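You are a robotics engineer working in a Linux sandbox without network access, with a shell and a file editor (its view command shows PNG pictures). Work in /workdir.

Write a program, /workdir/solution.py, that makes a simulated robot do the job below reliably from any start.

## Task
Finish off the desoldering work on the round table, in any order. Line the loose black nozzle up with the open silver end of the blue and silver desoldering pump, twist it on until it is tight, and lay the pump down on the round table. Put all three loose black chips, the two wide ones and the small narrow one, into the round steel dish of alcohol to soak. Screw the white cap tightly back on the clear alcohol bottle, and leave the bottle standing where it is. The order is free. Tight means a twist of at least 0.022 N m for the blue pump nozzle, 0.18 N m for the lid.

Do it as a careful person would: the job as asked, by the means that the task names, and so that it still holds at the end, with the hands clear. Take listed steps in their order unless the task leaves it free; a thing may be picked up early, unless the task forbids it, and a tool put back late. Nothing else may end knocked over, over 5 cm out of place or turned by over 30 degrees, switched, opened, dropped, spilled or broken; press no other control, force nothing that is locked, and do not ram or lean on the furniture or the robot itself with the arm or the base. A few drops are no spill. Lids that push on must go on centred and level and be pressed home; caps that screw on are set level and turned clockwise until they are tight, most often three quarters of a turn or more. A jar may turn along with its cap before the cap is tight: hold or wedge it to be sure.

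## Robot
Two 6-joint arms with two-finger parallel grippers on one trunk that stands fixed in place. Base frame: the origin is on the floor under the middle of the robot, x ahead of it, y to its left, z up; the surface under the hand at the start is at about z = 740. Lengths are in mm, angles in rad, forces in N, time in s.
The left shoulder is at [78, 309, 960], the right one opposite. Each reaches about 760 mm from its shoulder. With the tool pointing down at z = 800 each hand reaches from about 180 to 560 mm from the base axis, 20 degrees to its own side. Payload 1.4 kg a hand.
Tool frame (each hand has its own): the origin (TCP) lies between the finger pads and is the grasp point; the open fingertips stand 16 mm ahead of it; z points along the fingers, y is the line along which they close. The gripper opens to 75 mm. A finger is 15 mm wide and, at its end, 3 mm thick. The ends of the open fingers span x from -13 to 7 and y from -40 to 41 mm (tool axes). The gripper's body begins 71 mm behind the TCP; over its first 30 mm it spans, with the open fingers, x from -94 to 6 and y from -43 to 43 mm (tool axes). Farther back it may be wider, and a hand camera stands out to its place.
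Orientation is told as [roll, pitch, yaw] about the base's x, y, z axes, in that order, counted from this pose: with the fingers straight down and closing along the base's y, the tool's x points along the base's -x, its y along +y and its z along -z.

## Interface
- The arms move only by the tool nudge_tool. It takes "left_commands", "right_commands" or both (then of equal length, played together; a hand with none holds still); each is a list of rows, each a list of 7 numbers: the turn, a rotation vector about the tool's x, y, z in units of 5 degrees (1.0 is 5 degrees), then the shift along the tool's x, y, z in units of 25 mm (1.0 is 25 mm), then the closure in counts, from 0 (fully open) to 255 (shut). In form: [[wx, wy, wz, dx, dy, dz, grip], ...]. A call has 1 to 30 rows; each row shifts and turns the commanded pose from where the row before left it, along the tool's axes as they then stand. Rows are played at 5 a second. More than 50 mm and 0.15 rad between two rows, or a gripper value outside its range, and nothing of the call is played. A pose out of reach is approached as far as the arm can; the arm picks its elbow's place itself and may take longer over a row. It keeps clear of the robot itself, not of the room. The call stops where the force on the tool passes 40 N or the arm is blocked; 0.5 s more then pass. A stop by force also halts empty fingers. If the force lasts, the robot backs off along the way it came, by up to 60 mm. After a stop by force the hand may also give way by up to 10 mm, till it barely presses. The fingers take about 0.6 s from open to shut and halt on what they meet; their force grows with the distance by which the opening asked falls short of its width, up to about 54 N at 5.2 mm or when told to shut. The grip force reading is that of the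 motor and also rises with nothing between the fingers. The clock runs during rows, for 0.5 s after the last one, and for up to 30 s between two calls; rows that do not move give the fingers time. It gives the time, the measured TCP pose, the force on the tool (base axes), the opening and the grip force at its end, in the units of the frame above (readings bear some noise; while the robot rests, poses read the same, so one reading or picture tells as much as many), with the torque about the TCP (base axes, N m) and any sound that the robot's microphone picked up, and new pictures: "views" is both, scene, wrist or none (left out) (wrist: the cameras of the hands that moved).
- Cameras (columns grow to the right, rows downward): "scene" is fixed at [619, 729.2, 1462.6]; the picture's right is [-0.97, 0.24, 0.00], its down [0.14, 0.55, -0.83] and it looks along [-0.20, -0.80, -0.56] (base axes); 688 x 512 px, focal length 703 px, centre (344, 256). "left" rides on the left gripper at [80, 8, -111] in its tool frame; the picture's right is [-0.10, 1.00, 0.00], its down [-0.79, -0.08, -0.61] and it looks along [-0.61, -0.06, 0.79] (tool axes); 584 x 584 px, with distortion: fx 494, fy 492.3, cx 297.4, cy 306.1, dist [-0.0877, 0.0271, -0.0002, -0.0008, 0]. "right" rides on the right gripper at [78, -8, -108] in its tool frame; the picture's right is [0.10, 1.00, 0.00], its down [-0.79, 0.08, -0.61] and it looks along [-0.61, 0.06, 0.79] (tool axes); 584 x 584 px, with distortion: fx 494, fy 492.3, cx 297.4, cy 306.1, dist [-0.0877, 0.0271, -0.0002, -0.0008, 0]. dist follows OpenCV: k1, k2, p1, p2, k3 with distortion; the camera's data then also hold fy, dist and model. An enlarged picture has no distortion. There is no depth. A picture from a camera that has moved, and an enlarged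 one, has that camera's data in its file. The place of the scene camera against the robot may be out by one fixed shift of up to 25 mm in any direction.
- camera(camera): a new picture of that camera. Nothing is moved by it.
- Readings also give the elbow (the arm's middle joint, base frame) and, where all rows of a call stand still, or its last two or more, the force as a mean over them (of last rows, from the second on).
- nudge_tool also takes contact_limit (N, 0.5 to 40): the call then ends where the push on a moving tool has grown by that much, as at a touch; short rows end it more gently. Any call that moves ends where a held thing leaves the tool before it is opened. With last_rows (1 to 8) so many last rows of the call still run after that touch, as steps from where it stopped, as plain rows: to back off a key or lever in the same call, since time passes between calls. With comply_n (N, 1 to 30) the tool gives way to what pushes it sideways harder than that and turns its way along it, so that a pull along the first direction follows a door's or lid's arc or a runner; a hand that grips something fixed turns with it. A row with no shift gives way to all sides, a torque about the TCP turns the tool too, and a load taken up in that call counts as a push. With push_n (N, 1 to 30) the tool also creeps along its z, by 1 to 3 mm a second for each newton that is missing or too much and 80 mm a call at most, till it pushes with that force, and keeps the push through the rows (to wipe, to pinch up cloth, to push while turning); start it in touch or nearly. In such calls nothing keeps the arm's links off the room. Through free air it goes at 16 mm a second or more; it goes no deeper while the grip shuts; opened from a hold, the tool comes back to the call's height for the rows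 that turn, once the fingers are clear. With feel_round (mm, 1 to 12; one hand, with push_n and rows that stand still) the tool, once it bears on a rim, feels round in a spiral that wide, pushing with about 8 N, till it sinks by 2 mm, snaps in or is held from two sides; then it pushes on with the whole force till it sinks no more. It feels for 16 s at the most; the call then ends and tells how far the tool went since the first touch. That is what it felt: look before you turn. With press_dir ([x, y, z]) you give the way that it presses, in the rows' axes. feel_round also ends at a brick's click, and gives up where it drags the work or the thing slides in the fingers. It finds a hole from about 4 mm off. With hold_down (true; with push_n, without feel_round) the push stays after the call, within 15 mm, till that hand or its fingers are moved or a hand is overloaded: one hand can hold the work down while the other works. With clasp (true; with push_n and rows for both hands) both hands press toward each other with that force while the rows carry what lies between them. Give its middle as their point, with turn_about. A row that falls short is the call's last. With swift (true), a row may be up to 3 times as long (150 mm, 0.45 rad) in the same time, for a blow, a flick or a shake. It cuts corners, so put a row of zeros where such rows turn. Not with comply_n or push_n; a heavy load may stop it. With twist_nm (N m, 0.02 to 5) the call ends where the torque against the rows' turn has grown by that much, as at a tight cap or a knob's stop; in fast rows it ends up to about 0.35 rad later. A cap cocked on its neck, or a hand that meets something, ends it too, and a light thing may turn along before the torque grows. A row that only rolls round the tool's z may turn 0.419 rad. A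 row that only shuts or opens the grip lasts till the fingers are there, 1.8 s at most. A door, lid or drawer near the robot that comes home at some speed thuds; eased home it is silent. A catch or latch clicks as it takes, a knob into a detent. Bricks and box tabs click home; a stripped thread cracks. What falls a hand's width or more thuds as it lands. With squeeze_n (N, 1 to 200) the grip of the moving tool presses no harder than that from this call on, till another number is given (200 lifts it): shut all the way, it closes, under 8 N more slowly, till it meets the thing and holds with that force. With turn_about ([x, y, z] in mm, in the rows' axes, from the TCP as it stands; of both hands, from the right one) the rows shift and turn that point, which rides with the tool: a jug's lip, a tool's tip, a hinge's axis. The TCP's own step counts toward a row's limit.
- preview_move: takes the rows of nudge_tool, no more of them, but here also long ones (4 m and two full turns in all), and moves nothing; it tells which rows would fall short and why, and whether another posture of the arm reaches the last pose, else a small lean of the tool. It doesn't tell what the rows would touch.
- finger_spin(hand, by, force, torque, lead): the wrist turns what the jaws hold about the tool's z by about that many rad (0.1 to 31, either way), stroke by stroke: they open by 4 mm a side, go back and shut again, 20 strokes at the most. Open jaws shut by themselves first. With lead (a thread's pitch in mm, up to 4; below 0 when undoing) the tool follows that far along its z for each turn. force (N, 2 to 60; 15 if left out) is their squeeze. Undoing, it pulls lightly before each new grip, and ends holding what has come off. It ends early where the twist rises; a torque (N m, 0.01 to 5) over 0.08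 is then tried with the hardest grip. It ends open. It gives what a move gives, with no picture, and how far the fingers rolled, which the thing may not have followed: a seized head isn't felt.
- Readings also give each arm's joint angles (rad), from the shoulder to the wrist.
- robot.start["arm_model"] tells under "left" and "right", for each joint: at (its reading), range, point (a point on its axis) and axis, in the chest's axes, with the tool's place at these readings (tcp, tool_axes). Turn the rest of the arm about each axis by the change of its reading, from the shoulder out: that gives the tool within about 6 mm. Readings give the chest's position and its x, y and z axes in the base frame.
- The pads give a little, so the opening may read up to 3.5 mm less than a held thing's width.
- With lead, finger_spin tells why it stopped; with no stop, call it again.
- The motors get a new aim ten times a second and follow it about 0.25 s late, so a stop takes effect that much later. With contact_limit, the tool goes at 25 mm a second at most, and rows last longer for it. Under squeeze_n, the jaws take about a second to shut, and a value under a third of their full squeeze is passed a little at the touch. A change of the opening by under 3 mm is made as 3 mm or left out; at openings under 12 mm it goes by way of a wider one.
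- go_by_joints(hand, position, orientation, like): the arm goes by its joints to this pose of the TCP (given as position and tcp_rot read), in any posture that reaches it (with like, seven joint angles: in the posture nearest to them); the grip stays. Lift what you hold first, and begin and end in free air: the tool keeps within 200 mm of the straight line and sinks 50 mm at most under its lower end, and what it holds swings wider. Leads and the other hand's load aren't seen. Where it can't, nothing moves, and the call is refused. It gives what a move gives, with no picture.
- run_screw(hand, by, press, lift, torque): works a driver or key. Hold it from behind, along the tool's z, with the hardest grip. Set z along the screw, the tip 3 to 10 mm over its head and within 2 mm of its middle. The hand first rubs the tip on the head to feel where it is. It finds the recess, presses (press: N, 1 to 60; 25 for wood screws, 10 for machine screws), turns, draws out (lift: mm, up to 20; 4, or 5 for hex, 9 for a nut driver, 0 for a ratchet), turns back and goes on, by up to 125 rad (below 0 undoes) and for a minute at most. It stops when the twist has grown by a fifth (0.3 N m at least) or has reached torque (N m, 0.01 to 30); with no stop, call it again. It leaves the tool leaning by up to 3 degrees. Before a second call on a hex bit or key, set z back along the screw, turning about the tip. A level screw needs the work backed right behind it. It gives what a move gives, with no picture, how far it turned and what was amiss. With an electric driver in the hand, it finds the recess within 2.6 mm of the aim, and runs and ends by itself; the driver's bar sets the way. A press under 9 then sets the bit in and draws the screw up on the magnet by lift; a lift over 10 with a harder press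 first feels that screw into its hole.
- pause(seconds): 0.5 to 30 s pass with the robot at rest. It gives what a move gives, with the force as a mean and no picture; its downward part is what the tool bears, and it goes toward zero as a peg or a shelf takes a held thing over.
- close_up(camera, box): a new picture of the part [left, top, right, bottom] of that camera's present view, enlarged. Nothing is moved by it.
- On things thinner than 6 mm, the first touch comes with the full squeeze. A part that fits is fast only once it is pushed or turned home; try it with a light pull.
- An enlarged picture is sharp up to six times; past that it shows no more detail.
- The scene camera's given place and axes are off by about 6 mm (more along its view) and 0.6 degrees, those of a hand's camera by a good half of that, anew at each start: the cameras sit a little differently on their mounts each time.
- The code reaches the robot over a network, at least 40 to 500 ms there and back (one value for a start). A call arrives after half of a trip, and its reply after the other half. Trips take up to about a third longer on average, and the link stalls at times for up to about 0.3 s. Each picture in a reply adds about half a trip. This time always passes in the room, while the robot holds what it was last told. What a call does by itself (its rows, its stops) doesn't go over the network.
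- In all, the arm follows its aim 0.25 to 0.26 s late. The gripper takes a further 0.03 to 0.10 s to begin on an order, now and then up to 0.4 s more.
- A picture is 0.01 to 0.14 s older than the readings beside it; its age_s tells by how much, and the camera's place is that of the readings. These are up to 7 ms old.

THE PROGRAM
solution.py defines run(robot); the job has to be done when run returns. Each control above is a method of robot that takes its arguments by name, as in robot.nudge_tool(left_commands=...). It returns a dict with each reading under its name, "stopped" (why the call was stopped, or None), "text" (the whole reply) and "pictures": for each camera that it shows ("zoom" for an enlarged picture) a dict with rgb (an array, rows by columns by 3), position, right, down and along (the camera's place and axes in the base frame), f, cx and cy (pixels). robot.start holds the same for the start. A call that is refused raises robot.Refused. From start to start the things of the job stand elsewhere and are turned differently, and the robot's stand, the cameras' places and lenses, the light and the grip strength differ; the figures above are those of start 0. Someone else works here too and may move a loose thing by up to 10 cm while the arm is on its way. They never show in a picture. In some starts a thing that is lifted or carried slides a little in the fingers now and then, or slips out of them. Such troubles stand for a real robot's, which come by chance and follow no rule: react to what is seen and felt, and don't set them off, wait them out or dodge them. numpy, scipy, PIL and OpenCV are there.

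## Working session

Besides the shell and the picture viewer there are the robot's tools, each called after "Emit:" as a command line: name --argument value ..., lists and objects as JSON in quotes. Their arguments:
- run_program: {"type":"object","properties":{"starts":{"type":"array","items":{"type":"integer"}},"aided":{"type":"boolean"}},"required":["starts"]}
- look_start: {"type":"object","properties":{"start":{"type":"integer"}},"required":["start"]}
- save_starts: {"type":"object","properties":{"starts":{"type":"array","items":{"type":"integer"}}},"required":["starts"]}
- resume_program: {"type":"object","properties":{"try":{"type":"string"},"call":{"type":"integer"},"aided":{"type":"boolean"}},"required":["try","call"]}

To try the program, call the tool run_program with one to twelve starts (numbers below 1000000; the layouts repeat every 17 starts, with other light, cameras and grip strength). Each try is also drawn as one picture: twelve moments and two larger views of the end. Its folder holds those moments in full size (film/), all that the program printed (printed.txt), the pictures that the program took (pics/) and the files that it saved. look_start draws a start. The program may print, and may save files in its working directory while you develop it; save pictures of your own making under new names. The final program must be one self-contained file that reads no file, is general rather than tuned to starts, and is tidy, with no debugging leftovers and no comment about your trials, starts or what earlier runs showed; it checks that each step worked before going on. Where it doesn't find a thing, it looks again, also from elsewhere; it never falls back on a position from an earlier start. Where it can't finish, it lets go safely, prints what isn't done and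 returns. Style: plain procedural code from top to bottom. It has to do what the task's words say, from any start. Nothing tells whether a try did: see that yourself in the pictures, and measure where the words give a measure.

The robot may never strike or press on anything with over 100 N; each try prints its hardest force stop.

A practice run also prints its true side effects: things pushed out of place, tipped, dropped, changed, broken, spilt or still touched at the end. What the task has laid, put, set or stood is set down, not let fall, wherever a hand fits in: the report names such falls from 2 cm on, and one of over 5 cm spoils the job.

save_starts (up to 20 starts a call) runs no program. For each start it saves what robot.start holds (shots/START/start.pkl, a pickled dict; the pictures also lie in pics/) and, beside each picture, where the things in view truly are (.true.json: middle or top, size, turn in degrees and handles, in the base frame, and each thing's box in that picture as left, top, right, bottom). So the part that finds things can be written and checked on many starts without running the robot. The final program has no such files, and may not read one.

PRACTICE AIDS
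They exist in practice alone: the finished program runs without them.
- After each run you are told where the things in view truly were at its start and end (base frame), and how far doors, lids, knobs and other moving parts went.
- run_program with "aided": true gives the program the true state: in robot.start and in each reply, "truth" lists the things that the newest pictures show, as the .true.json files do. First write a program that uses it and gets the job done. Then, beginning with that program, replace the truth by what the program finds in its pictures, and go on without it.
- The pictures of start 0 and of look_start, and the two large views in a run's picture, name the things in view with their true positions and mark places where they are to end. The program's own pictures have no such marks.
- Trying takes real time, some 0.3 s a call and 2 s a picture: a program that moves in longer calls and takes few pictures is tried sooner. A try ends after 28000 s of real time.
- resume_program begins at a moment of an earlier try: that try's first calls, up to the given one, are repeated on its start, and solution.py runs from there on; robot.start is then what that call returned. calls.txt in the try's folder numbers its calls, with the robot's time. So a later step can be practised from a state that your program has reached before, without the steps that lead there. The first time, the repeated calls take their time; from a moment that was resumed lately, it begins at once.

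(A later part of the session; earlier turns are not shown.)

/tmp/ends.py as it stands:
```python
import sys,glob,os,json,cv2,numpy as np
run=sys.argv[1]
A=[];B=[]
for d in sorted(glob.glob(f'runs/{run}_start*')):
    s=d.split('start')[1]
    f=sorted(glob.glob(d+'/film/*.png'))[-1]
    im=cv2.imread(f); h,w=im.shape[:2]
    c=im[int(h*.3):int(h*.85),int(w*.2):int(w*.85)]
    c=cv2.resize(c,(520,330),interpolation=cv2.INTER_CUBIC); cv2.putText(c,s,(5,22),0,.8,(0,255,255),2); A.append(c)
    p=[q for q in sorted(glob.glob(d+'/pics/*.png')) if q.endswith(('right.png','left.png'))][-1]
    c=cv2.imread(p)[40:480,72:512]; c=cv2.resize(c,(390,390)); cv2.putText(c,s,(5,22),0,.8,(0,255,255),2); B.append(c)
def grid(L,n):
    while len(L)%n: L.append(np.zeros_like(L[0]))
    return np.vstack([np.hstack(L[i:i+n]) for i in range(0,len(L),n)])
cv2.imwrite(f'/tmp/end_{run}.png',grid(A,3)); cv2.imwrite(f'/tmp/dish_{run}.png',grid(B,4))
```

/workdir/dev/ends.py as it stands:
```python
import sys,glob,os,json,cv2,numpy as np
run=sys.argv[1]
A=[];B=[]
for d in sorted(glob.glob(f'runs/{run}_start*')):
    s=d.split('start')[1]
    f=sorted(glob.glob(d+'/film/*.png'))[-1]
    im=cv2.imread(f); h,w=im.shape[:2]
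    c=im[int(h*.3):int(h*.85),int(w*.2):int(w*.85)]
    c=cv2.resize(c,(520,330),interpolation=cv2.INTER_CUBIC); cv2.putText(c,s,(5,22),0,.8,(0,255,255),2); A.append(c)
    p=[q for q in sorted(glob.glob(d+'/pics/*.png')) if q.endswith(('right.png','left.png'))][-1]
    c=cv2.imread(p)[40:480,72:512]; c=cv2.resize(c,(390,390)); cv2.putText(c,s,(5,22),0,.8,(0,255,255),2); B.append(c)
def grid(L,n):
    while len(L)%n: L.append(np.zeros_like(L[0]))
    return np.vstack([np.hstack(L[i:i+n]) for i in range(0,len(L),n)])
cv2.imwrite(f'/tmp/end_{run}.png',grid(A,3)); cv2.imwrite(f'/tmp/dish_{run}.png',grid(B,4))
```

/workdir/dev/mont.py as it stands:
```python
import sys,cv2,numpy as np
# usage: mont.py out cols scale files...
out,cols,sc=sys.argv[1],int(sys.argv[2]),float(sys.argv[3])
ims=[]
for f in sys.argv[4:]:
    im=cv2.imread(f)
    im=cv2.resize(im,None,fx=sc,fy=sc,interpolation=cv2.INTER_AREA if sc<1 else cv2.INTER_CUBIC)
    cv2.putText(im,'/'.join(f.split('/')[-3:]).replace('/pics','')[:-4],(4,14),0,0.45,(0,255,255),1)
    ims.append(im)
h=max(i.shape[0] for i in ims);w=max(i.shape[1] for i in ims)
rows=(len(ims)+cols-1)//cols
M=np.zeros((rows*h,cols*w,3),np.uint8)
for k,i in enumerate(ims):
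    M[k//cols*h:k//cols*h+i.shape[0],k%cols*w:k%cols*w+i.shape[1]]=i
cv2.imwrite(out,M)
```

Emit:
run_program --starts '[510,511,512,513,514,515,516,517,518,519,520,521]'

```text
start 510: the program ran to its end; ended at 746 s after 340 calls; force stops 0; side effects: none; picture: runs/048_start510/film.png
truly, at the start (base frame, mm): alcohol bottle middle [421.0, 126.0, 806.0], turned 173.0 degrees; salvaged KVM3618T driver chip middle [370.0, -169.0, 742.0], turned -114.0 degrees; wash dish middle [484.0, -107.0, 763.0], turned 86.0 degrees; salvaged KVM3618 driver chip middle [461.0, -256.0, 742.0], turned -111.0 degrees; logic chip middle [423.0, -49.0, 743.0], turned 89.0 degrees; blue desoldering pump middle [384.0, -14.0, 750.0], turned -52.0 degrees; round table top [530.0, -35.0, 740.0], turned -45.0 degrees; blue pump nozzle middle [332.0, -120.0, 753.0], turned -45.0 degrees; blue pump release button middle [395.0, -5.0, 761.0], slid to -0.0 (shut 0.0, open 2.0); lid middle [290.0, 35.0, 748.0], turned -45.0 degrees; blue pump plunger middle [434.0, 24.0, 753.0], slid to -0.0 (shut 0.0, open 26.0); blue soldering iron middle [624.0, -232.0, 755.0], turned -97.0 degrees; white pocket screwdriver middle [650.0, -110.0, 746.0], turned 174.0 degrees
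truly, at the end (base frame, mm): alcohol bottle middle [420.0, 123.0, 806.0], turned 172.0 degrees; wash dish middle [484.0, -107.0, 763.0], turned 86.0 degrees; salvaged KVM3618 driver chip middle [491.0, -123.0, 748.0], turned -130.0 degrees; blue desoldering pump middle [384.0, -15.0, 750.0], turned -51.0 degrees; round table top [530.0, -35.0, 740.0], turned -45.0 degrees
truly, parts that move: blue pump release button slides from 0 (shut) to 2 (open) mm: -0 at the start, -0 to -0 on the way, -0 at the end; blue pump plunger slides from 0 (shut) to 26 (open) mm: -0 at the start, -0 to -0 on the way, -0 at the end; green pump plunger slides from 0 (shut) to 26 (open) mm: -0 at the start, -0 to -0 on the way, -0 at the end
All steps are done.

start 511: the program ran to its end; ended at 628 s after 330 calls; force stops 0; side effects: none; picture: runs/048_start511/film.png
truly, at the start (base frame, mm): alcohol bottle middle [423.0, 144.0, 806.0], turned -93.0 degrees; salvaged KVM3618T driver chip middle [436.0, -72.0, 742.0], turned 137.0 degrees; wash dish middle [523.0, -94.0, 763.0], turned 147.0 degrees; salvaged KVM3618 driver chip middle [546.0, -265.0, 742.0], turned 69.0 degrees; logic chip middle [513.0, -216.0, 743.0], turned -60.0 degrees; blue desoldering pump middle [419.0, 21.0, 750.0], turned -52.0 degrees; round table top [566.0, 0.0, 740.0], turned -45.0 degrees; lid middle [325.0, 71.0, 748.0], turned -45.0 degrees; blue pump release button middle [430.0, 30.0, 761.0], slid to -0.0 (shut 0.0, open 2.0); blue pump plunger middle [469.0, 60.0, 753.0], slid to -0.0 (shut 0.0, open 26.0); blue pump nozzle middle [368.0, -85.0, 753.0], turned -45.0 degrees; newspaper middle [657.0, 100.0, 744.0], its own corners [[498.0, 76.0, 740.0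], [524.0, 46.0, 740.0], [722.0, 227.0, 740.0], [697.0, 256.0, 740.0]], 57% lying open
truly, at the end (base frame, mm): alcohol bottle middle [422.0, 141.0, 806.0], turned -93.0 degrees; salvaged KVM3618T driver chip middle [530.0, -112.0, 746.0], turned -166.0 degrees; wash dish middle [523.0, -94.0, 763.0], turned 147.0 degrees; blue desoldering pump middle [418.0, 24.0, 750.0], turned -55.0 degrees; round table top [566.0, 0.0, 740.0], turned -45.0 degrees
truly, parts that move: blue pump release button slides from 0 (shut) to 2 (open) mm: -0 at the start, -0 to -0 on the way, -0 at the end; blue pump plunger slides from 0 (shut) to 26 (open) mm: -0 at the start, -0 to -0 on the way, -0 at the end
All steps are done.

start 512: the program ran to its end; ended at 692 s after 349 calls; force stops 0; side effects: none; picture: runs/048_start512/film.png
truly, at the start (base frame, mm): alcohol bottle middle [402.0, 195.0, 806.0], turned 1.0 degrees; salvaged KVM3618T driver chip middle [372.0, -82.0, 742.0], turned 101.0 degrees; wash dish middle [481.0, -99.0, 763.0], turned -45.0 degrees; salvaged KVM3618 driver chip middle [408.0, -202.0, 742.0], turned -112.0 degrees; logic chip middle [383.0, -4.0, 743.0], turned -127.0 degrees; blue desoldering pump middle [348.0, 21.0, 750.0], turned -52.0 degrees; round table top [495.0, 0.0, 740.0], turned -45.0 degrees; lid middle [255.0, 71.0, 748.0], turned -45.0 degrees; blue pump release button middle [360.0, 30.0, 761.0], slid to -0.0 (shut 0.0, open 2.0); blue pump plunger middle [399.0, 60.0, 753.0], slid to -0.0 (shut 0.0, open 26.0); blue pump nozzle middle [297.0, -85.0, 753.0], turned -45.0 degrees; newspaper middle [586.0, 100.0, 744.0], its own corners [[427.0, 76.0, 740.0], [454.0, 46.0, 740.0], [652.0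, 227.0, 740.0], [626.0, 256.0, 740.0]], 57% lying open
truly, at the end (base frame, mm): alcohol bottle middle [400.0, 193.0, 806.0], turned -3.0 degrees; wash dish middle [481.0, -99.0, 763.0], turned -45.0 degrees; logic chip middle [465.0, -122.0, 747.0], turned -56.0 degrees; blue desoldering pump middle [347.0, 24.0, 750.0], turned -53.0 degrees; round table top [495.0, 0.0, 740.0], turned -45.0 degrees; lid middle [400.0, 193.0, 868.0], turned 22.0 degrees
truly, parts that move: blue pump release button slides from 0 (shut) to 2 (open) mm: -0 at the start, -0 to -0 on the way, -0 at the end; blue pump plunger slides from 0 (shut) to 26 (open) mm: -0 at the start, -0 to -0 on the way, -0 at the end; green pump plunger slides from 0 (shut) to 26 (open) mm: -0 at the start, -0 to -0 on the way, -0 at the end
An attempt to put a wide chip into the dish failed: the wide chip is not where it was.
All steps are done.

start 513: the program ran to its end; ended at 816 s after 369 calls; force stops 0; side effects: none; picture: runs/048_start513/film.png
truly, at the start (base frame, mm): alcohol bottle middle [450.0, 205.0, 806.0], turned -102.0 degrees; salvaged KVM3618T driver chip middle [406.0, -97.0, 742.0], turned -119.0 degrees; wash dish middle [465.0, 6.0, 763.0], turned 49.0 degrees; salvaged KVM3618 driver chip middle [482.0, -187.0, 742.0], turned -61.0 degrees; logic chip middle [454.0, -114.0, 743.0], turned 163.0 degrees; blue desoldering pump middle [384.0, 56.0, 750.0], turned -52.0 degrees; round table top [530.0, 36.0, 740.0], turned -45.0 degrees; blue pump nozzle middle [332.0, -49.0, 753.0], turned -45.0 degrees; blue pump release button middle [395.0, 65.0, 761.0], slid to -0.0 (shut 0.0, open 2.0); lid middle [290.0, 106.0, 748.0], turned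 -45.0 degrees; blue pump plunger middle [434.0, 95.0, 753.0], slid to -0.0 (shut 0.0, open 26.0); blue soldering iron middle [624.0, -161.0, 755.0], turned -97.0 degrees; white pocket screwdriver middle [650.0, -39.0, 746.0], turned 174.0 degrees
truly, at the end (base frame, mm): alcohol bottle middle [448.0, 203.0, 806.0], turned -108.0 degrees; salvaged KVM3618T driver chip middle [462.0, -10.0, 748.0], turned 72.0 degrees; wash dish middle [465.0, 6.0, 763.0], turned 49.0 degrees; blue desoldering pump middle [385.0, 56.0, 750.0], turned -54.0 degrees; round table top [530.0, 36.0, 740.0], turned -45.0 degrees; lid middle [448.0, 203.0, 868.0], turned 23.0 degrees
truly, parts that move: blue pump release button slides from 0 (shut) to 2 (open) mm: -0 at the start, -0 to -0 on the way, -0 at the end; blue pump plunger slides from 0 (shut) to 26 (open) mm: -0 at the start, -0 to -0 on the way, -0 at the end
An attempt to put a wide chip into the dish failed: the fingers missed the wide chip.
All steps are done.

start 514: the program ran to its end; ended at 714 s after 361 calls; force stops 0; side effects: none; picture: runs/048_start514/film.png
truly, at the start (base frame, mm): alcohol bottle middle [402.0, 99.0, 806.0], turned 107.0 degrees; salvaged KVM3618T driver chip middle [404.0, -201.0, 742.0], turned 105.0 degrees; wash dish middle [462.0, -148.0, 763.0], turned 52.0 degrees; salvaged KVM3618 driver chip middle [492.0, -262.0, 742.0], turned -46.0 degrees; logic chip middle [431.0, -86.0, 743.0], turned 40.0 degrees; blue desoldering pump middle [384.0, -14.0, 750.0], turned -52.0 degrees; round table top [530.0, -35.0, 740.0], turned -45.0 degrees; blue pump nozzle middle [332.0, -120.0, 753.0], turned -45.0 degrees; blue pump release button middle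 [395.0, -6.0, 761.0], slid to -0.0 (shut 0.0, open 2.0); lid middle [290.0, 35.0, 748.0], turned -45.0 degrees; blue pump plunger middle [434.0, 24.0, 753.0], slid to -0.0 (shut 0.0, open 26.0); blue soldering iron middle [624.0, -232.0, 755.0], turned -97.0 degrees; white pocket screwdriver middle [650.0, -110.0, 746.0], turned 174.0 degrees
truly, at the end (base frame, mm): alcohol bottle middle [402.0, 97.0, 806.0], turned 107.0 degrees; salvaged KVM3618T driver chip middle [476.0, -161.0, 746.0], turned -140.0 degrees; wash dish middle [461.0, -148.0, 763.0], turned 52.0 degrees; salvaged KVM3618 driver chip middle [454.0, -135.0, 746.0], turned -57.0 degrees; logic chip middle [444.0, -167.0, 747.0], turned -54.0 degrees; blue desoldering pump middle [387.0, -17.0, 750.0], turned -51.0 degrees; round table top [530.0, -35.0, 740.0], turned -45.0 degrees
truly, parts that move: blue pump release button slides from 0 (shut) to 2 (open) mm: -0 at the start, -0 to -0 on the way, -0 at the end; blue pump plunger slides from 0 (shut) to 26 (open) mm: -0 at the start, -0 to -0 on the way, -0 at the end; green pump plunger slides from 0 (shut) to 26 (open) mm: -0 at the start, -0 to -0 on the way, -0 at the end
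An attempt to put a wide chip into the dish failed: the fingers missed the wide chip.
All steps are done.

start 515: the program ran to its end; ended at 630 s after 358 calls; force stops 0; side effects: none; picture: runs/048_start515/film.png
truly, at the start (base frame, mm): alcohol bottle middle [449.0, 230.0, 806.0], turned -18.0 degrees; salvaged KVM3618T driver chip middle [506.0, -222.0, 742.0], turned -103.0 degrees; wash dish middle [437.0, -18.0, 763.0], turned -132.0 degrees; salvaged KVM3618 driver chip middle [470.0, -181.0, 742.0], turned 121.0 degrees; logic chip middle [476.0, -128.0, 743.0], turned 124.0 degrees; blue desoldering pump middle [384.0, 56.0, 750.0], turned -52.0 degrees; round table top [530.0, 35.0, 740.0], turned -45.0 degrees; blue pump nozzle middle [332.0, -49.0, 753.0], turned -45.0 degrees; blue pump release button middle [395.0, 65.0, 761.0], slid to -0.0 (shut 0.0, open 2.0); lid middle [290.0, 106.0, 748.0], turned -45.0 degrees; blue pump plunger middle [434.0, 95.0, 753.0], slid to -0.0 (shut 0.0, open 26.0)
truly, at the end (base frame, mm): alcohol bottle middle [450.0, 229.0, 806.0], turned -17.0 degrees; wash dish middle [437.0, -18.0, 763.0], turned -133.0 degrees; blue desoldering pump middle [381.0, 51.0, 750.0], turned -65.0 degrees; round table top [530.0, 35.0, 740.0], turned -45.0 degrees; lid middle [450.0, 229.0, 868.0], turned 24.0 degrees
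truly, parts that move: blue pump release button slides from 0 (shut) to 2 (open) mm: -0 at the start, -0 to -0 on the way, -0 at the end; blue pump plunger slides from 0 (shut) to 26 (open) mm: -0 at the start, -0 to -0 on the way, -0 at the end; green pump plunger slides from 0 (shut) to 26 (open) mm: -0 at the start, -0 to -0 on the way, -0 at the end
All steps are done.

start 516: the program ran to its end; ended at 634 s after 322 calls; force stops 0; side effects: none; picture: runs/048_start516/film.png
truly, at the start (base frame, mm): alcohol bottle middle [415.0, 194.0, 806.0], turned 32.0 degrees; salvaged KVM3618T driver chip middle [455.0, -132.0, 742.0], turned -43.0 degrees; wash dish middle [467.0, -13.0, 763.0], turned 3.0 degrees; salvaged KVM3618 driver chip middle [489.0, -215.0, 742.0], turned -8.0 degrees; logic chip middle [374.0, -97.0, 743.0], turned -66.0 degrees; blue desoldering pump middle [384.0, 56.0, 750.0], turned -52.0 degrees; round table top [530.0, 35.0, 740.0], turned -45.0 degrees; lid middle [290.0, 106.0, 748.0], turned -45.0 degrees; blue pump release button middle [395.0, 65.0, 761.0], slid to -0.0 (shut 0.0, open 2.0); blue pump nozzle middle [332.0, -49.0, 753.0], turned -45.0 degrees; blue pump plunger middle [434.0, 95.0, 753.0], slid to -0.0 (shut 0.0, open 26.0); newspaper middle [621.0, 135.0, 744.0], its own corners [[462.0, 112.0, 740.0], [489.0, 82.0, 740.0], [687.0, 262.0, 740.0], [661.0, 291.0, 740.0]], 57% lying open; blue soldering iron middle [624.0, -161.0, 755.0], turned -97.0 degrees
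truly, at the end (base frame, mm): alcohol bottle middle [419.0, 192.0, 806.0], turned 34.0 degrees; wash dish middle [467.0, -13.0, 763.0], turned 3.0 degrees; logic chip middle [484.0, 3.0, 747.0], turned -40.0 degrees; blue desoldering pump middle [384.0, 57.0, 750.0], turned -50.0 degrees; round table top [530.0, 35.0, 740.0], turned -45.0 degrees; lid middle [419.0, 192.0, 868.0], turned 40.0 degrees
truly, parts that move: blue pump release button slides from 0 (shut) to 2 (open) mm: -0 at the start, -0 to -0 on the way, -0 at the end; blue pump plunger slides from 0 (shut) to 26 (open) mm: -0 at the start, -0 to -0 on the way, -0 at the end
All steps are done.

start 517: the program ran to its end; ended at 711 s after 337 calls; force stops 0; side effects: none; picture: runs/048_start517/film.png
truly, at the start (base frame, mm): alcohol bottle middle [490.0, 129.0, 806.0], turned 3.0 degrees; salvaged KVM3618T driver chip middle [451.0, -67.0, 742.0], turned 90.0 degrees; wash dish middle [520.0, -107.0, 763.0], turned -140.0 degrees; salvaged KVM3618 driver chip middle [507.0, -225.0, 742.0], turned -158.0 degrees; logic chip middle [413.0, -110.0, 743.0], turned 36.0 degrees; blue desoldering pump middle [419.0, 21.0, 750.0], turned -52.0 degrees; round table top [566.0, 0.0, 740.0], turned -45.0 degrees; blue pump nozzle middle [368.0, -85.0, 753.0], turned -45.0 degrees; blue pump release button middle [430.0, 30.0, 761.0], slid to -0.0 (shut 0.0, open 2.0); lid middle [325.0, 71.0, 748.0], turned -45.0 degrees; blue pump plunger middle [469.0, 60.0, 753.0], slid to -0.0 (shut 0.0, open 26.0); blue soldering iron middle [659.0, -197.0, 755.0], turned -97.0 degrees; white pocket screwdriver middle [686.0, -75.0, 746.0], turned 174.0 degrees
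truly, at the end (base frame, mm): alcohol bottle middle [489.0, 125.0, 806.0], turned 2.0 degrees; salvaged KVM3618T driver chip middle [521.0, -87.0, 746.0], turned 7.0 degrees; wash dish middle [520.0, -107.0, 763.0], turned -140.0 degrees; logic chip middle [502.0, -107.0, 748.0], turned 168.0 degrees; blue desoldering pump middle [422.0, 19.0, 750.0], turned -51.0 degrees; round table top [566.0, 0.0, 740.0], turned -45.0 degrees
truly, parts that move: blue pump release button slides from 0 (shut) to 2 (open) mm: -0 at the start, -0 to -0 on the way, -0 at the end; blue pump plunger slides from 0 (shut) to 26 (open) mm: -0 at the start, -0 to -0 on the way, -0 at the end
All steps are done.

start 518: the program ran to its end; ended at 664 s after 329 calls; force stops 0; side effects: none; picture: runs/048_start518/film.png
truly, at the start (base frame, mm): alcohol bottle middle [512.0, 117.0, 806.0], turned 123.0 degrees; salvaged KVM3618T driver chip middle [529.0, -233.0, 742.0], turned -76.0 degrees; wash dish middle [587.0, -134.0, 763.0], turned -45.0 degrees; salvaged KVM3618 driver chip middle [582.0, -293.0, 742.0], turned 19.0 degrees; logic chip middle [499.0, -122.0, 743.0], turned -137.0 degrees; blue desoldering pump middle [454.0, -14.0, 750.0], turned -52.0 degrees; round table top [601.0, -35.0, 740.0], turned -45.0 degrees; blue pump nozzle middle [403.0, -120.0, 753.0], turned -45.0 degrees; blue pump release button middle [466.0, -6.0, 761.0], slid to -0.0 (shut 0.0, open 2.0); lid middle [361.0, 35.0, 748.0], turned -45.0 degrees; blue pump plunger middle [505.0, 24.0, 753.0], slid to -0.0 (shut 0.0, open 26.0)
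truly, at the end (base frame, mm): alcohol bottle middle [512.0, 114.0, 806.0], turned 124.0 degrees; wash dish middle [587.0, -134.0, 763.0], turned -45.0 degrees; salvaged KVM3618 driver chip middle [600.0, -142.0, 750.0], turned 42.0 degrees; logic chip middle [572.0, -151.0, 748.0], turned -54.0 degrees; blue desoldering pump middle [456.0, -15.0, 750.0], turned -53.0 degrees; round table top [601.0, -35.0, 740.0], turned -45.0 degrees
truly, parts that move: blue pump release button slides from 0 (shut) to 2 (open) mm: -0 at the start, -0 to -0 on the way, -0 at the end; blue pump plunger slides from 0 (shut) to 26 (open) mm: -0 at the start, -0 to -0 on the way, -0 at the end; green pump plunger slides from 0 (shut) to 26 (open) mm: -0 at the start, -0 to -0 on the way, -0 at the end
All steps are done.

start 519: the program ran to its end; ended at 603 s after 324 calls; force stops 0; side effects: none; picture: runs/048_start519/film.png
truly, at the start (base frame, mm): alcohol bottle middle [422.0, 192.0, 806.0], turned -84.0 degrees; salvaged KVM3618T driver chip middle [390.0, -37.0, 742.0], turned 1.0 degrees; wash dish middle [516.0, -64.0, 763.0], turned -45.0 degrees; salvaged KVM3618 driver chip middle [375.0, -107.0, 742.0], turned -79.0 degrees; logic chip middle [448.0, -23.0, 743.0], turned 6.0 degrees; blue desoldering pump middle [384.0, 56.0, 750.0], turned -52.0 degrees; round table top [530.0, 35.0, 740.0], turned -45.0 degrees; blue pump nozzle middle [332.0, -49.0, 753.0], turned -45.0 degrees; blue pump release button middle [395.0, 65.0, 761.0], slid to -0.0 (shut 0.0, open 2.0); lid middle [290.0, 106.0, 748.0], turned -45.0 degrees; blue pump plunger middle [434.0, 95.0, 753.0], slid to -0.0 (shut 0.0, open 26.0); blue soldering iron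 middle [624.0, -161.0, 755.0], turned -97.0 degrees; white pocket screwdriver middle [650.0, -39.0, 746.0], turned 174.0 degrees
truly, at the end (base frame, mm): alcohol bottle middle [425.0, 191.0, 806.0], turned -90.0 degrees; salvaged KVM3618T driver chip middle [521.0, -79.0, 746.0], turned 16.0 degrees; wash dish middle [516.0, -64.0, 763.0], turned -45.0 degrees; salvaged KVM3618 driver chip middle [513.0, -48.0, 746.0], turned 15.0 degrees; logic chip middle [547.0, -57.0, 748.0], turned -94.0 degrees; blue desoldering pump middle [385.0, 56.0, 750.0], turned -53.0 degrees; round table top [530.0, 35.0, 740.0], turned -45.0 degrees; lid middle [425.0, 191.0, 868.0], turned 30.0 degrees
truly, parts that move: blue pump release button slides from 0 (shut) to 2 (open) mm: -0 at the start, -0 to -0 on the way, -0 at the end; blue pump plunger slides from 0 (shut) to 26 (open) mm: -0 at the start, -0 to -0 on the way, -0 at the end; green pump plunger slides from 0 (shut) to 26 (open) mm: -0 at the start, -0 to -0 on the way, -0 at the end
All steps are done.

start 520: the program ran to its end; ended at 587 s after 345 calls; force stops 0; side effects: none; picture: runs/048_start520/film.png
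truly, at the start (base frame, mm): alcohol bottle middle [464.0, 187.0, 806.0], turned 113.0 degrees; salvaged KVM3618T driver chip middle [459.0, -117.0, 742.0], turned 94.0 degrees; wash dish middle [542.0, -50.0, 763.0], turned 130.0 degrees; salvaged KVM3618 driver chip middle [511.0, -172.0, 742.0], turned 9.0 degrees; logic chip middle [476.0, -22.0, 743.0], turned 21.0 degrees; blue desoldering pump middle [454.0, 56.0, 750.0], turned -52.0 degrees; round table top [601.0, 35.0, 740.0], turned -45.0 degrees; blue pump nozzle middle [403.0, -49.0, 753.0], turned -45.0 degrees; lid middle [361.0, 106.0, 748.0], turned -45.0 degrees; blue pump release button middle [466.0, 65.0, 761.0], slid to -0.0 (shut 0.0, open 2.0); blue pump plunger middle [505.0, 95.0, 753.0], slid to -0.0 (shut 0.0, open 26.0)
truly, at the end (base frame, mm): alcohol bottle middle [463.0, 186.0, 806.0], turned 112.0 degrees; wash dish middle [544.0, -50.0, 763.0], turned 130.0 degrees; logic chip middle [575.0, -59.0, 754.0], turned 35.0 degrees; blue desoldering pump middle [458.0, 55.0, 750.0], turned -50.0 degrees; round table top [601.0, 35.0, 740.0], turned -45.0 degrees
truly, parts that move: blue pump release button slides from 0 (shut) to 2 (open) mm: -0 at the start, -0 to -0 on the way, -0 at the end; blue pump plunger slides from 0 (shut) to 26 (open) mm: -0 at the start, -0 to -0 on the way, -0 at the end
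All steps are done.

start 521: the program ran to its end; ended at 568 s after 328 calls; force stops 0; side effects: none; picture: runs/048_start521/film.png
truly, at the start (base frame, mm): alcohol bottle middle [385.0, 107.0, 806.0], turned -52.0 degrees; salvaged KVM3618T driver chip middle [419.0, -53.0, 742.0], turned 50.0 degrees; wash dish middle [504.0, -75.0, 763.0], turned -157.0 degrees; salvaged KVM3618 driver chip middle [401.0, -125.0, 742.0], turned -158.0 degrees; logic chip middle [334.0, -51.0, 743.0], turned -13.0 degrees; blue desoldering pump middle [419.0, 21.0, 750.0], turned -52.0 degrees; round table top [566.0, 0.0, 740.0], turned -45.0 degrees; lid middle [325.0, 71.0, 748.0], turned -45.0 degrees; blue pump nozzle middle [368.0, -85.0, 753.0], turned -45.0 degrees; blue pump release button middle [430.0, 30.0, 761.0], slid to -0.0 (shut 0.0, open 2.0); blue pump plunger middle [469.0, 60.0, 753.0], slid to -0.0 (shut 0.0, open 26.0); newspaper middle [657.0, 100.0, 744.0], its own corners [[498.0, 76.0, 740.0], [524.0, 46.0, 740.0], [722.0, 227.0, 740.0], [697.0, 256.0, 740.0]], 57% lying open; blue soldering iron middle [659.0, -197.0, 755.0], turned -97.0 degrees; white pocket screwdriver middle [686.0, -74.0, 746.0], turned 174.0 degrees
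truly, at the end (base frame, mm): alcohol bottle middle [382.0, 106.0, 806.0], turned -58.0 degrees; salvaged KVM3618T driver chip middle [509.0, -91.0, 746.0], turned 70.0 degrees; wash dish middle [504.0, -75.0, 763.0], turned -157.0 degrees; salvaged KVM3618 driver chip middle [505.0, -57.0, 746.0], turned 180.0 degrees; logic chip middle [484.0, -77.0, 747.0], turned -79.0 degrees; blue desoldering pump middle [467.0, 76.0, 750.0], turned -17.0 degrees; round table top [566.0, 0.0, 740.0], turned -45.0 degrees
truly, parts that move: blue pump release button slides from 0 (shut) to 2 (open) mm: -0 at the start, -0 to -0 on the way, -0 at the end; blue pump plunger slides from 0 (shut) to 26 (open) mm: -0 at the start, -0 to -0 on the way, -0 at the end
All steps are done.
```

```bash
cd /workdir; python3 dev/ends.py 048; for d in runs/048_*; do echo -n "$(basename $d): "; python3 - $d <<'E'
import sys,re
L=open(sys.argv[1]+'/calls.txt').read().split('\n')
print(len(L), L[60][:100] if sys.argv[1].endswith('510') else '')
E
done; ls runs/048_start521 runs/048_start521/film; python3 dev/mont.py /tmp/m.png 4 0.55 runs/048_start521/film/*.png
```

```text
048_start510: 341 61 149.6 s nudge_tool
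048_start511: 331 
048_start512: 350 
048_start513: 370 
048_start514: 362 
048_start515: 359 
048_start516: 323 
048_start517: 338 
048_start518: 330 
048_start519: 325 
048_start520: 346 
048_start521: 329 
runs/048_start521:
calls.txt
film
film.png
pics
printed.txt
solution.py

runs/048_start521/film:
00_0s.png
01_23s.png
02_44s.png
03_99s.png
04_125s.png
05_165s.png
06_197s.png
07_252s.png
08_324s.png
09_408s.png
10_478s.png
11_568s.png
```

View /tmp/end_048.png

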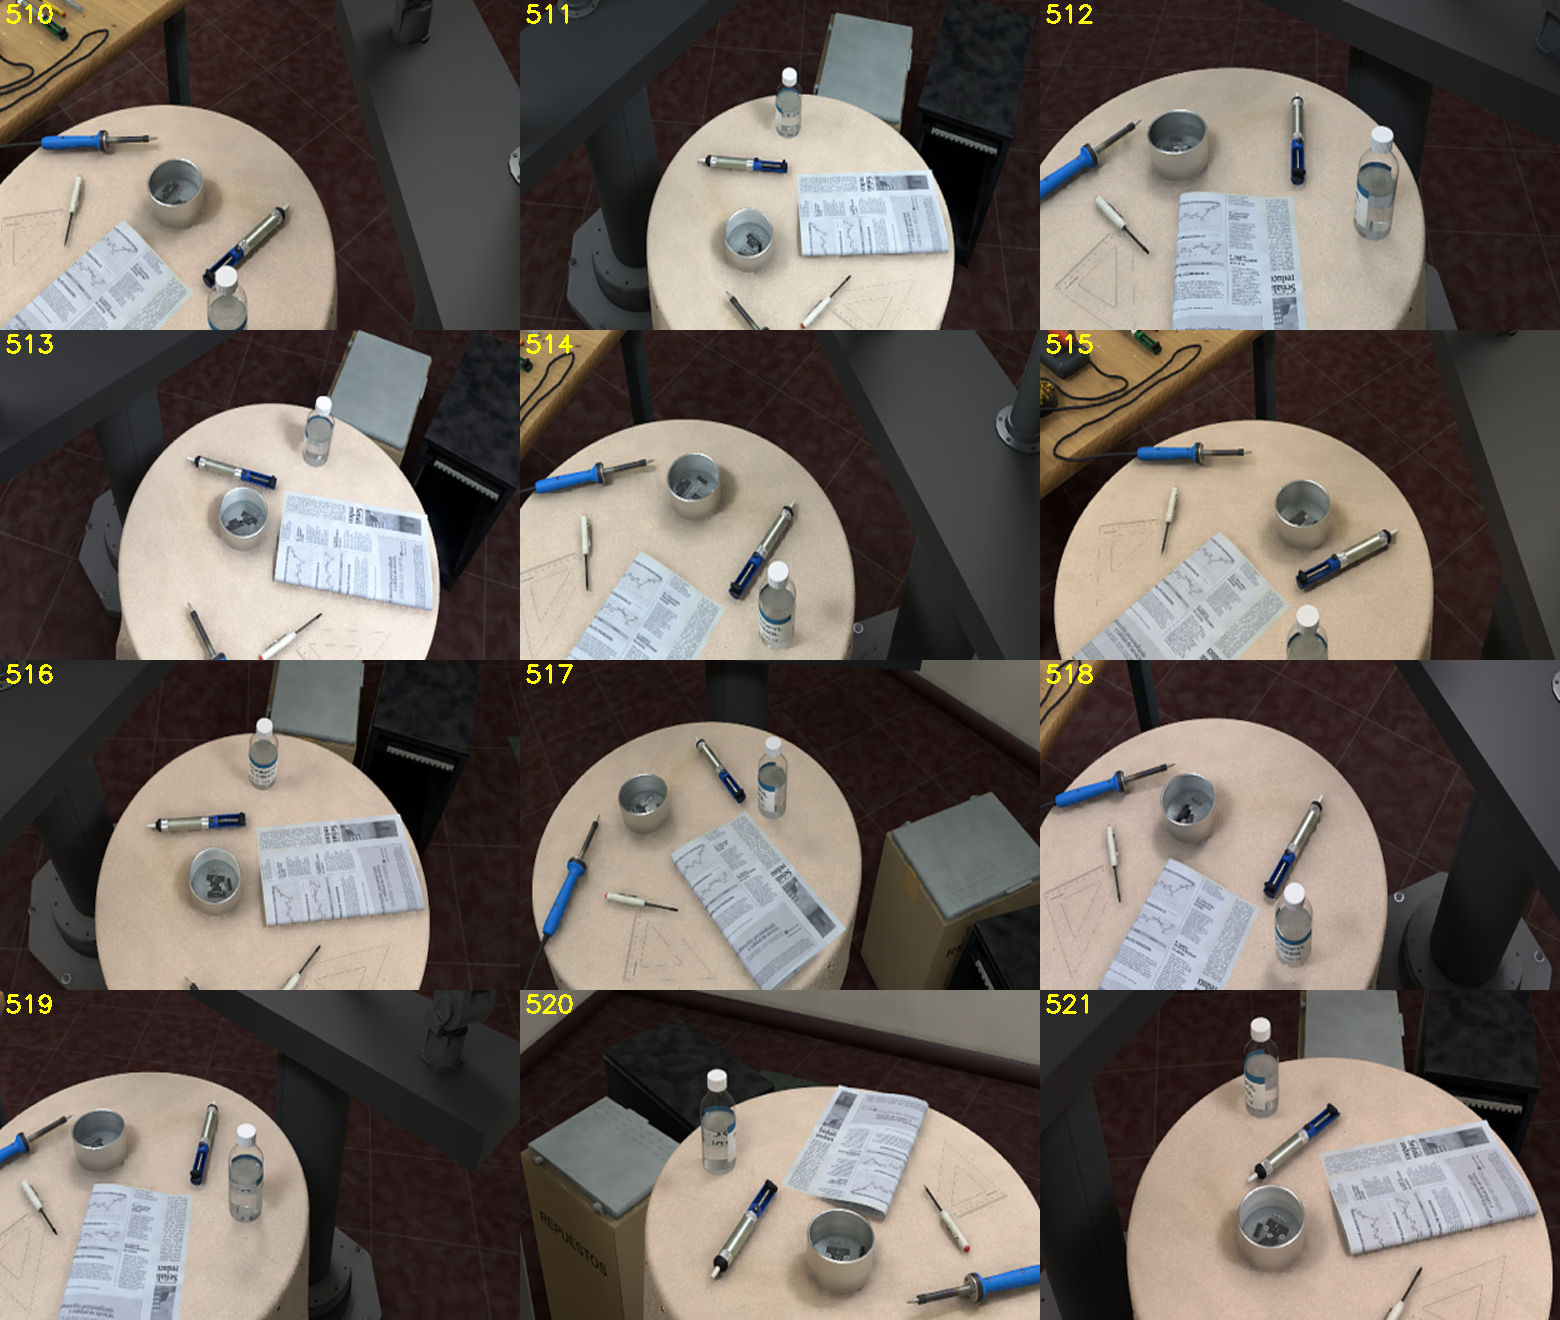

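View /tmp/dish_048.png

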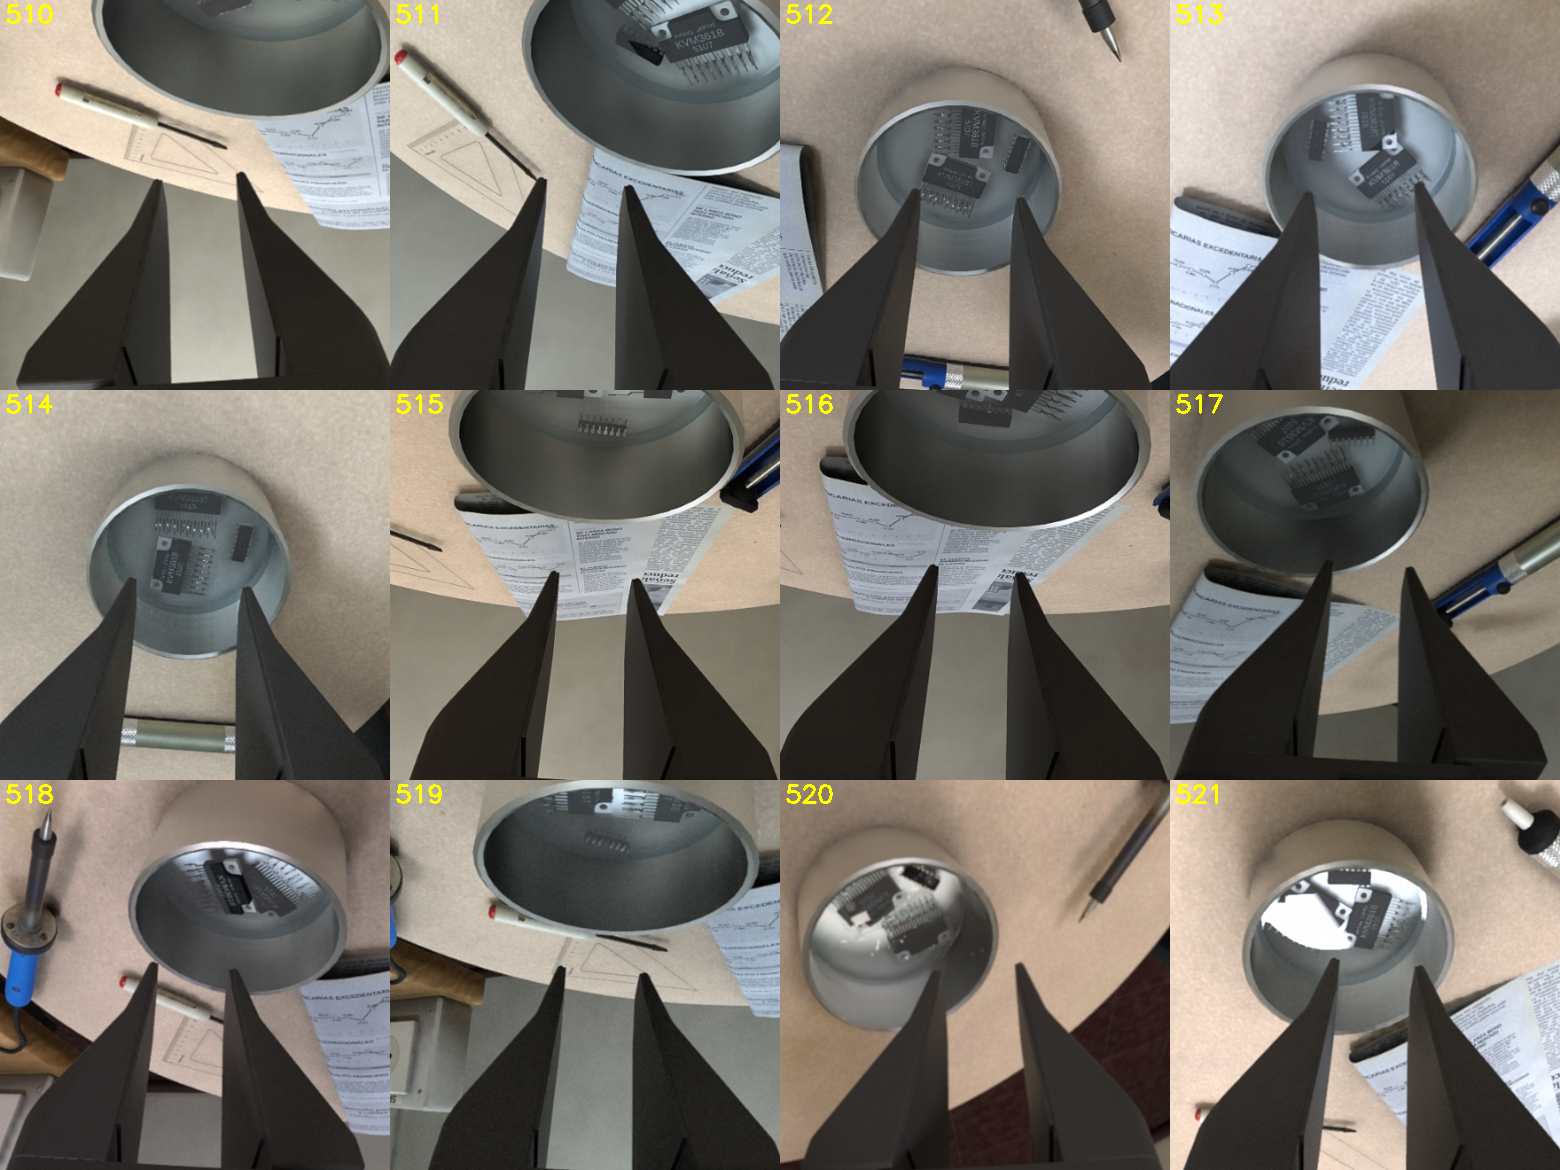

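View /tmp/m.png

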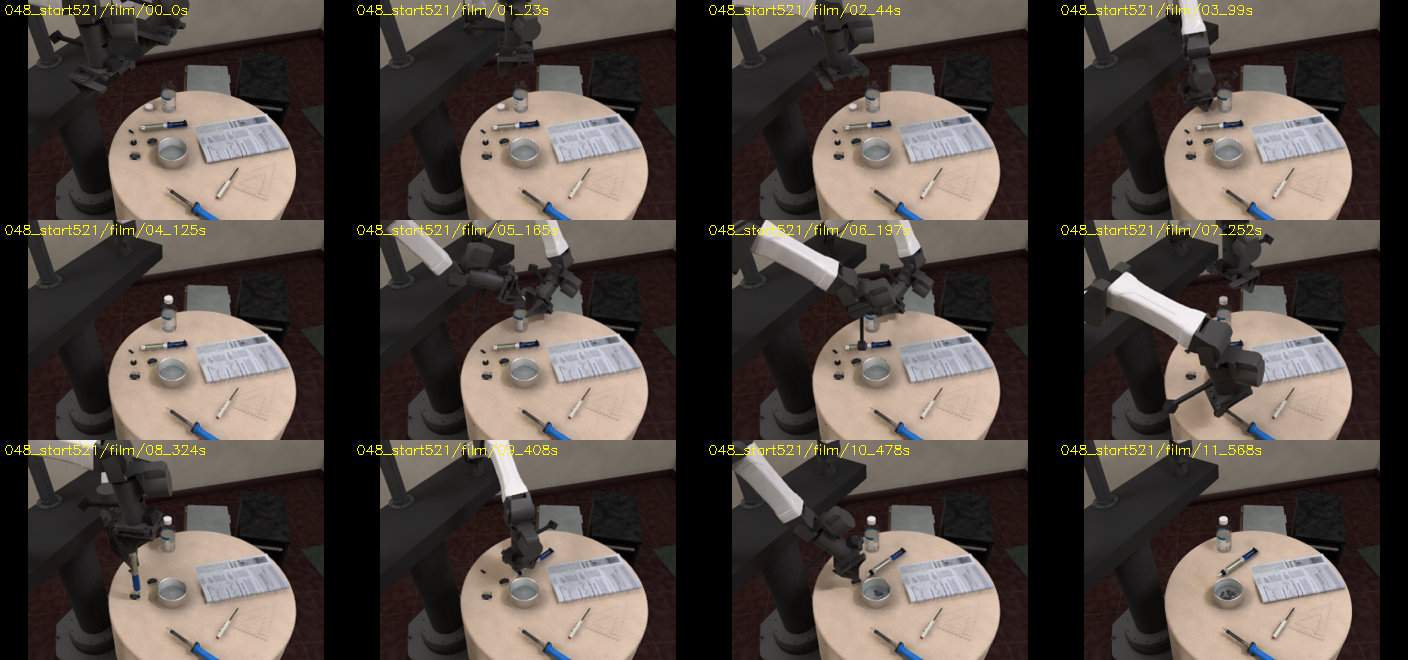

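```bash
cd /workdir; ls runs/048_start520/pics/*.png | tail -8; python3 - <<'E'
import cv2,glob,numpy as np
P=[q for q in sorted(glob.glob('runs/048_start520/pics/*.png')) if q.endswith('right.png')]
print(P[-7:])
ims=[cv2.resize(cv2.imread(p)[60:400,60:400],(480,480),interpolation=cv2.INTER_CUBIC) for p in (P[-5],P[-2],P[-1])]
cv2.imwrite('/tmp/m.png',np.hstack(ims))
E
```

```text
runs/048_start520/pics/315_right.png
runs/048_start520/pics/319_right.png
runs/048_start520/pics/330_right.png
runs/048_start520/pics/342_right.png
runs/048_start520/pics/350_left.png
runs/048_start520/pics/354_left.png
runs/048_start520/pics/364_left.png
runs/048_start520/pics/380_left.png
['runs/048_start520/pics/286_right.png', 'runs/048_start520/pics/295_right.png', 'runs/048_start520/pics/307_right.png', 'runs/048_start520/pics/315_right.png', 'runs/048_start520/pics/319_right.png', 'runs/048_start520/pics/330_right.png', 'runs/048_start520/pics/342_right.png']
```

View /tmp/m.png

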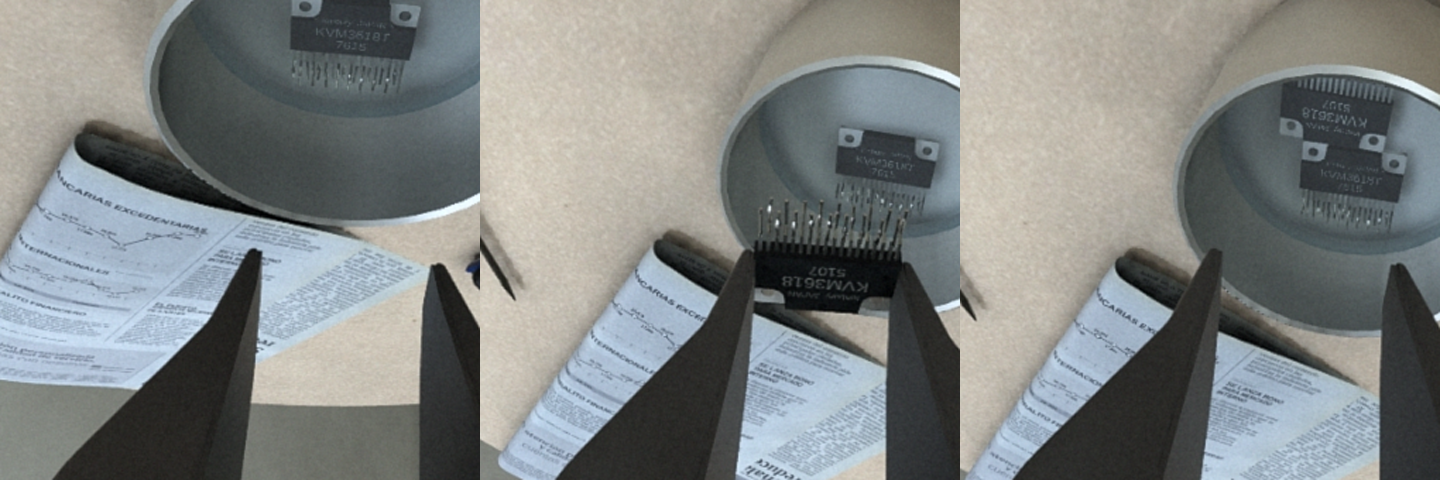

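```bash
cd /workdir; python3 - <<'E'
import cv2,glob,numpy as np
ims=[cv2.resize(cv2.imread(f'runs/048_start520/pics/{n}_left.png')[60:400,60:400],(560,560),interpolation=cv2.INTER_CUBIC) for n in (364,380)]
cv2.imwrite('/tmp/m.png',np.hstack(ims))
E
tail -32 runs/048_start520/calls.txt | tr '\n' ';'
```

```text
314 541.0 s nudge_tool;315 541.0 s camera;316 542.0 s nudge_tool;317 542.8 s nudge_tool;318 543.5 s nudge_tool;319 544.5 s nudge_tool;320 546.1 s nudge_tool;321 547.6 s nudge_tool;322 551.8 s nudge_tool;323 557.5 s nudge_tool;324 558.3 s nudge_tool;325 558.4 s camera;326 559.8 s nudge_tool;327 560.8 s nudge_tool;328 561.8 s nudge_tool;329 562.5 s nudge_tool;330 563.3 s nudge_tool;331 564.5 s nudge_tool;332 565.5 s nudge_tool;333 566.5 s nudge_tool;334 567.5 s nudge_tool;335 568.3 s nudge_tool;336 569.2 s nudge_tool;337 571.0 s nudge_tool;338 572.0 s nudge_tool;339 573.8 s nudge_tool;340 573.8 s camera;341 576.0 s nudge_tool;342 577.0 s nudge_tool;343 583.7 s nudge_tool;344 585.8 s nudge_tool;345 587.0 s nudge_tool;
```

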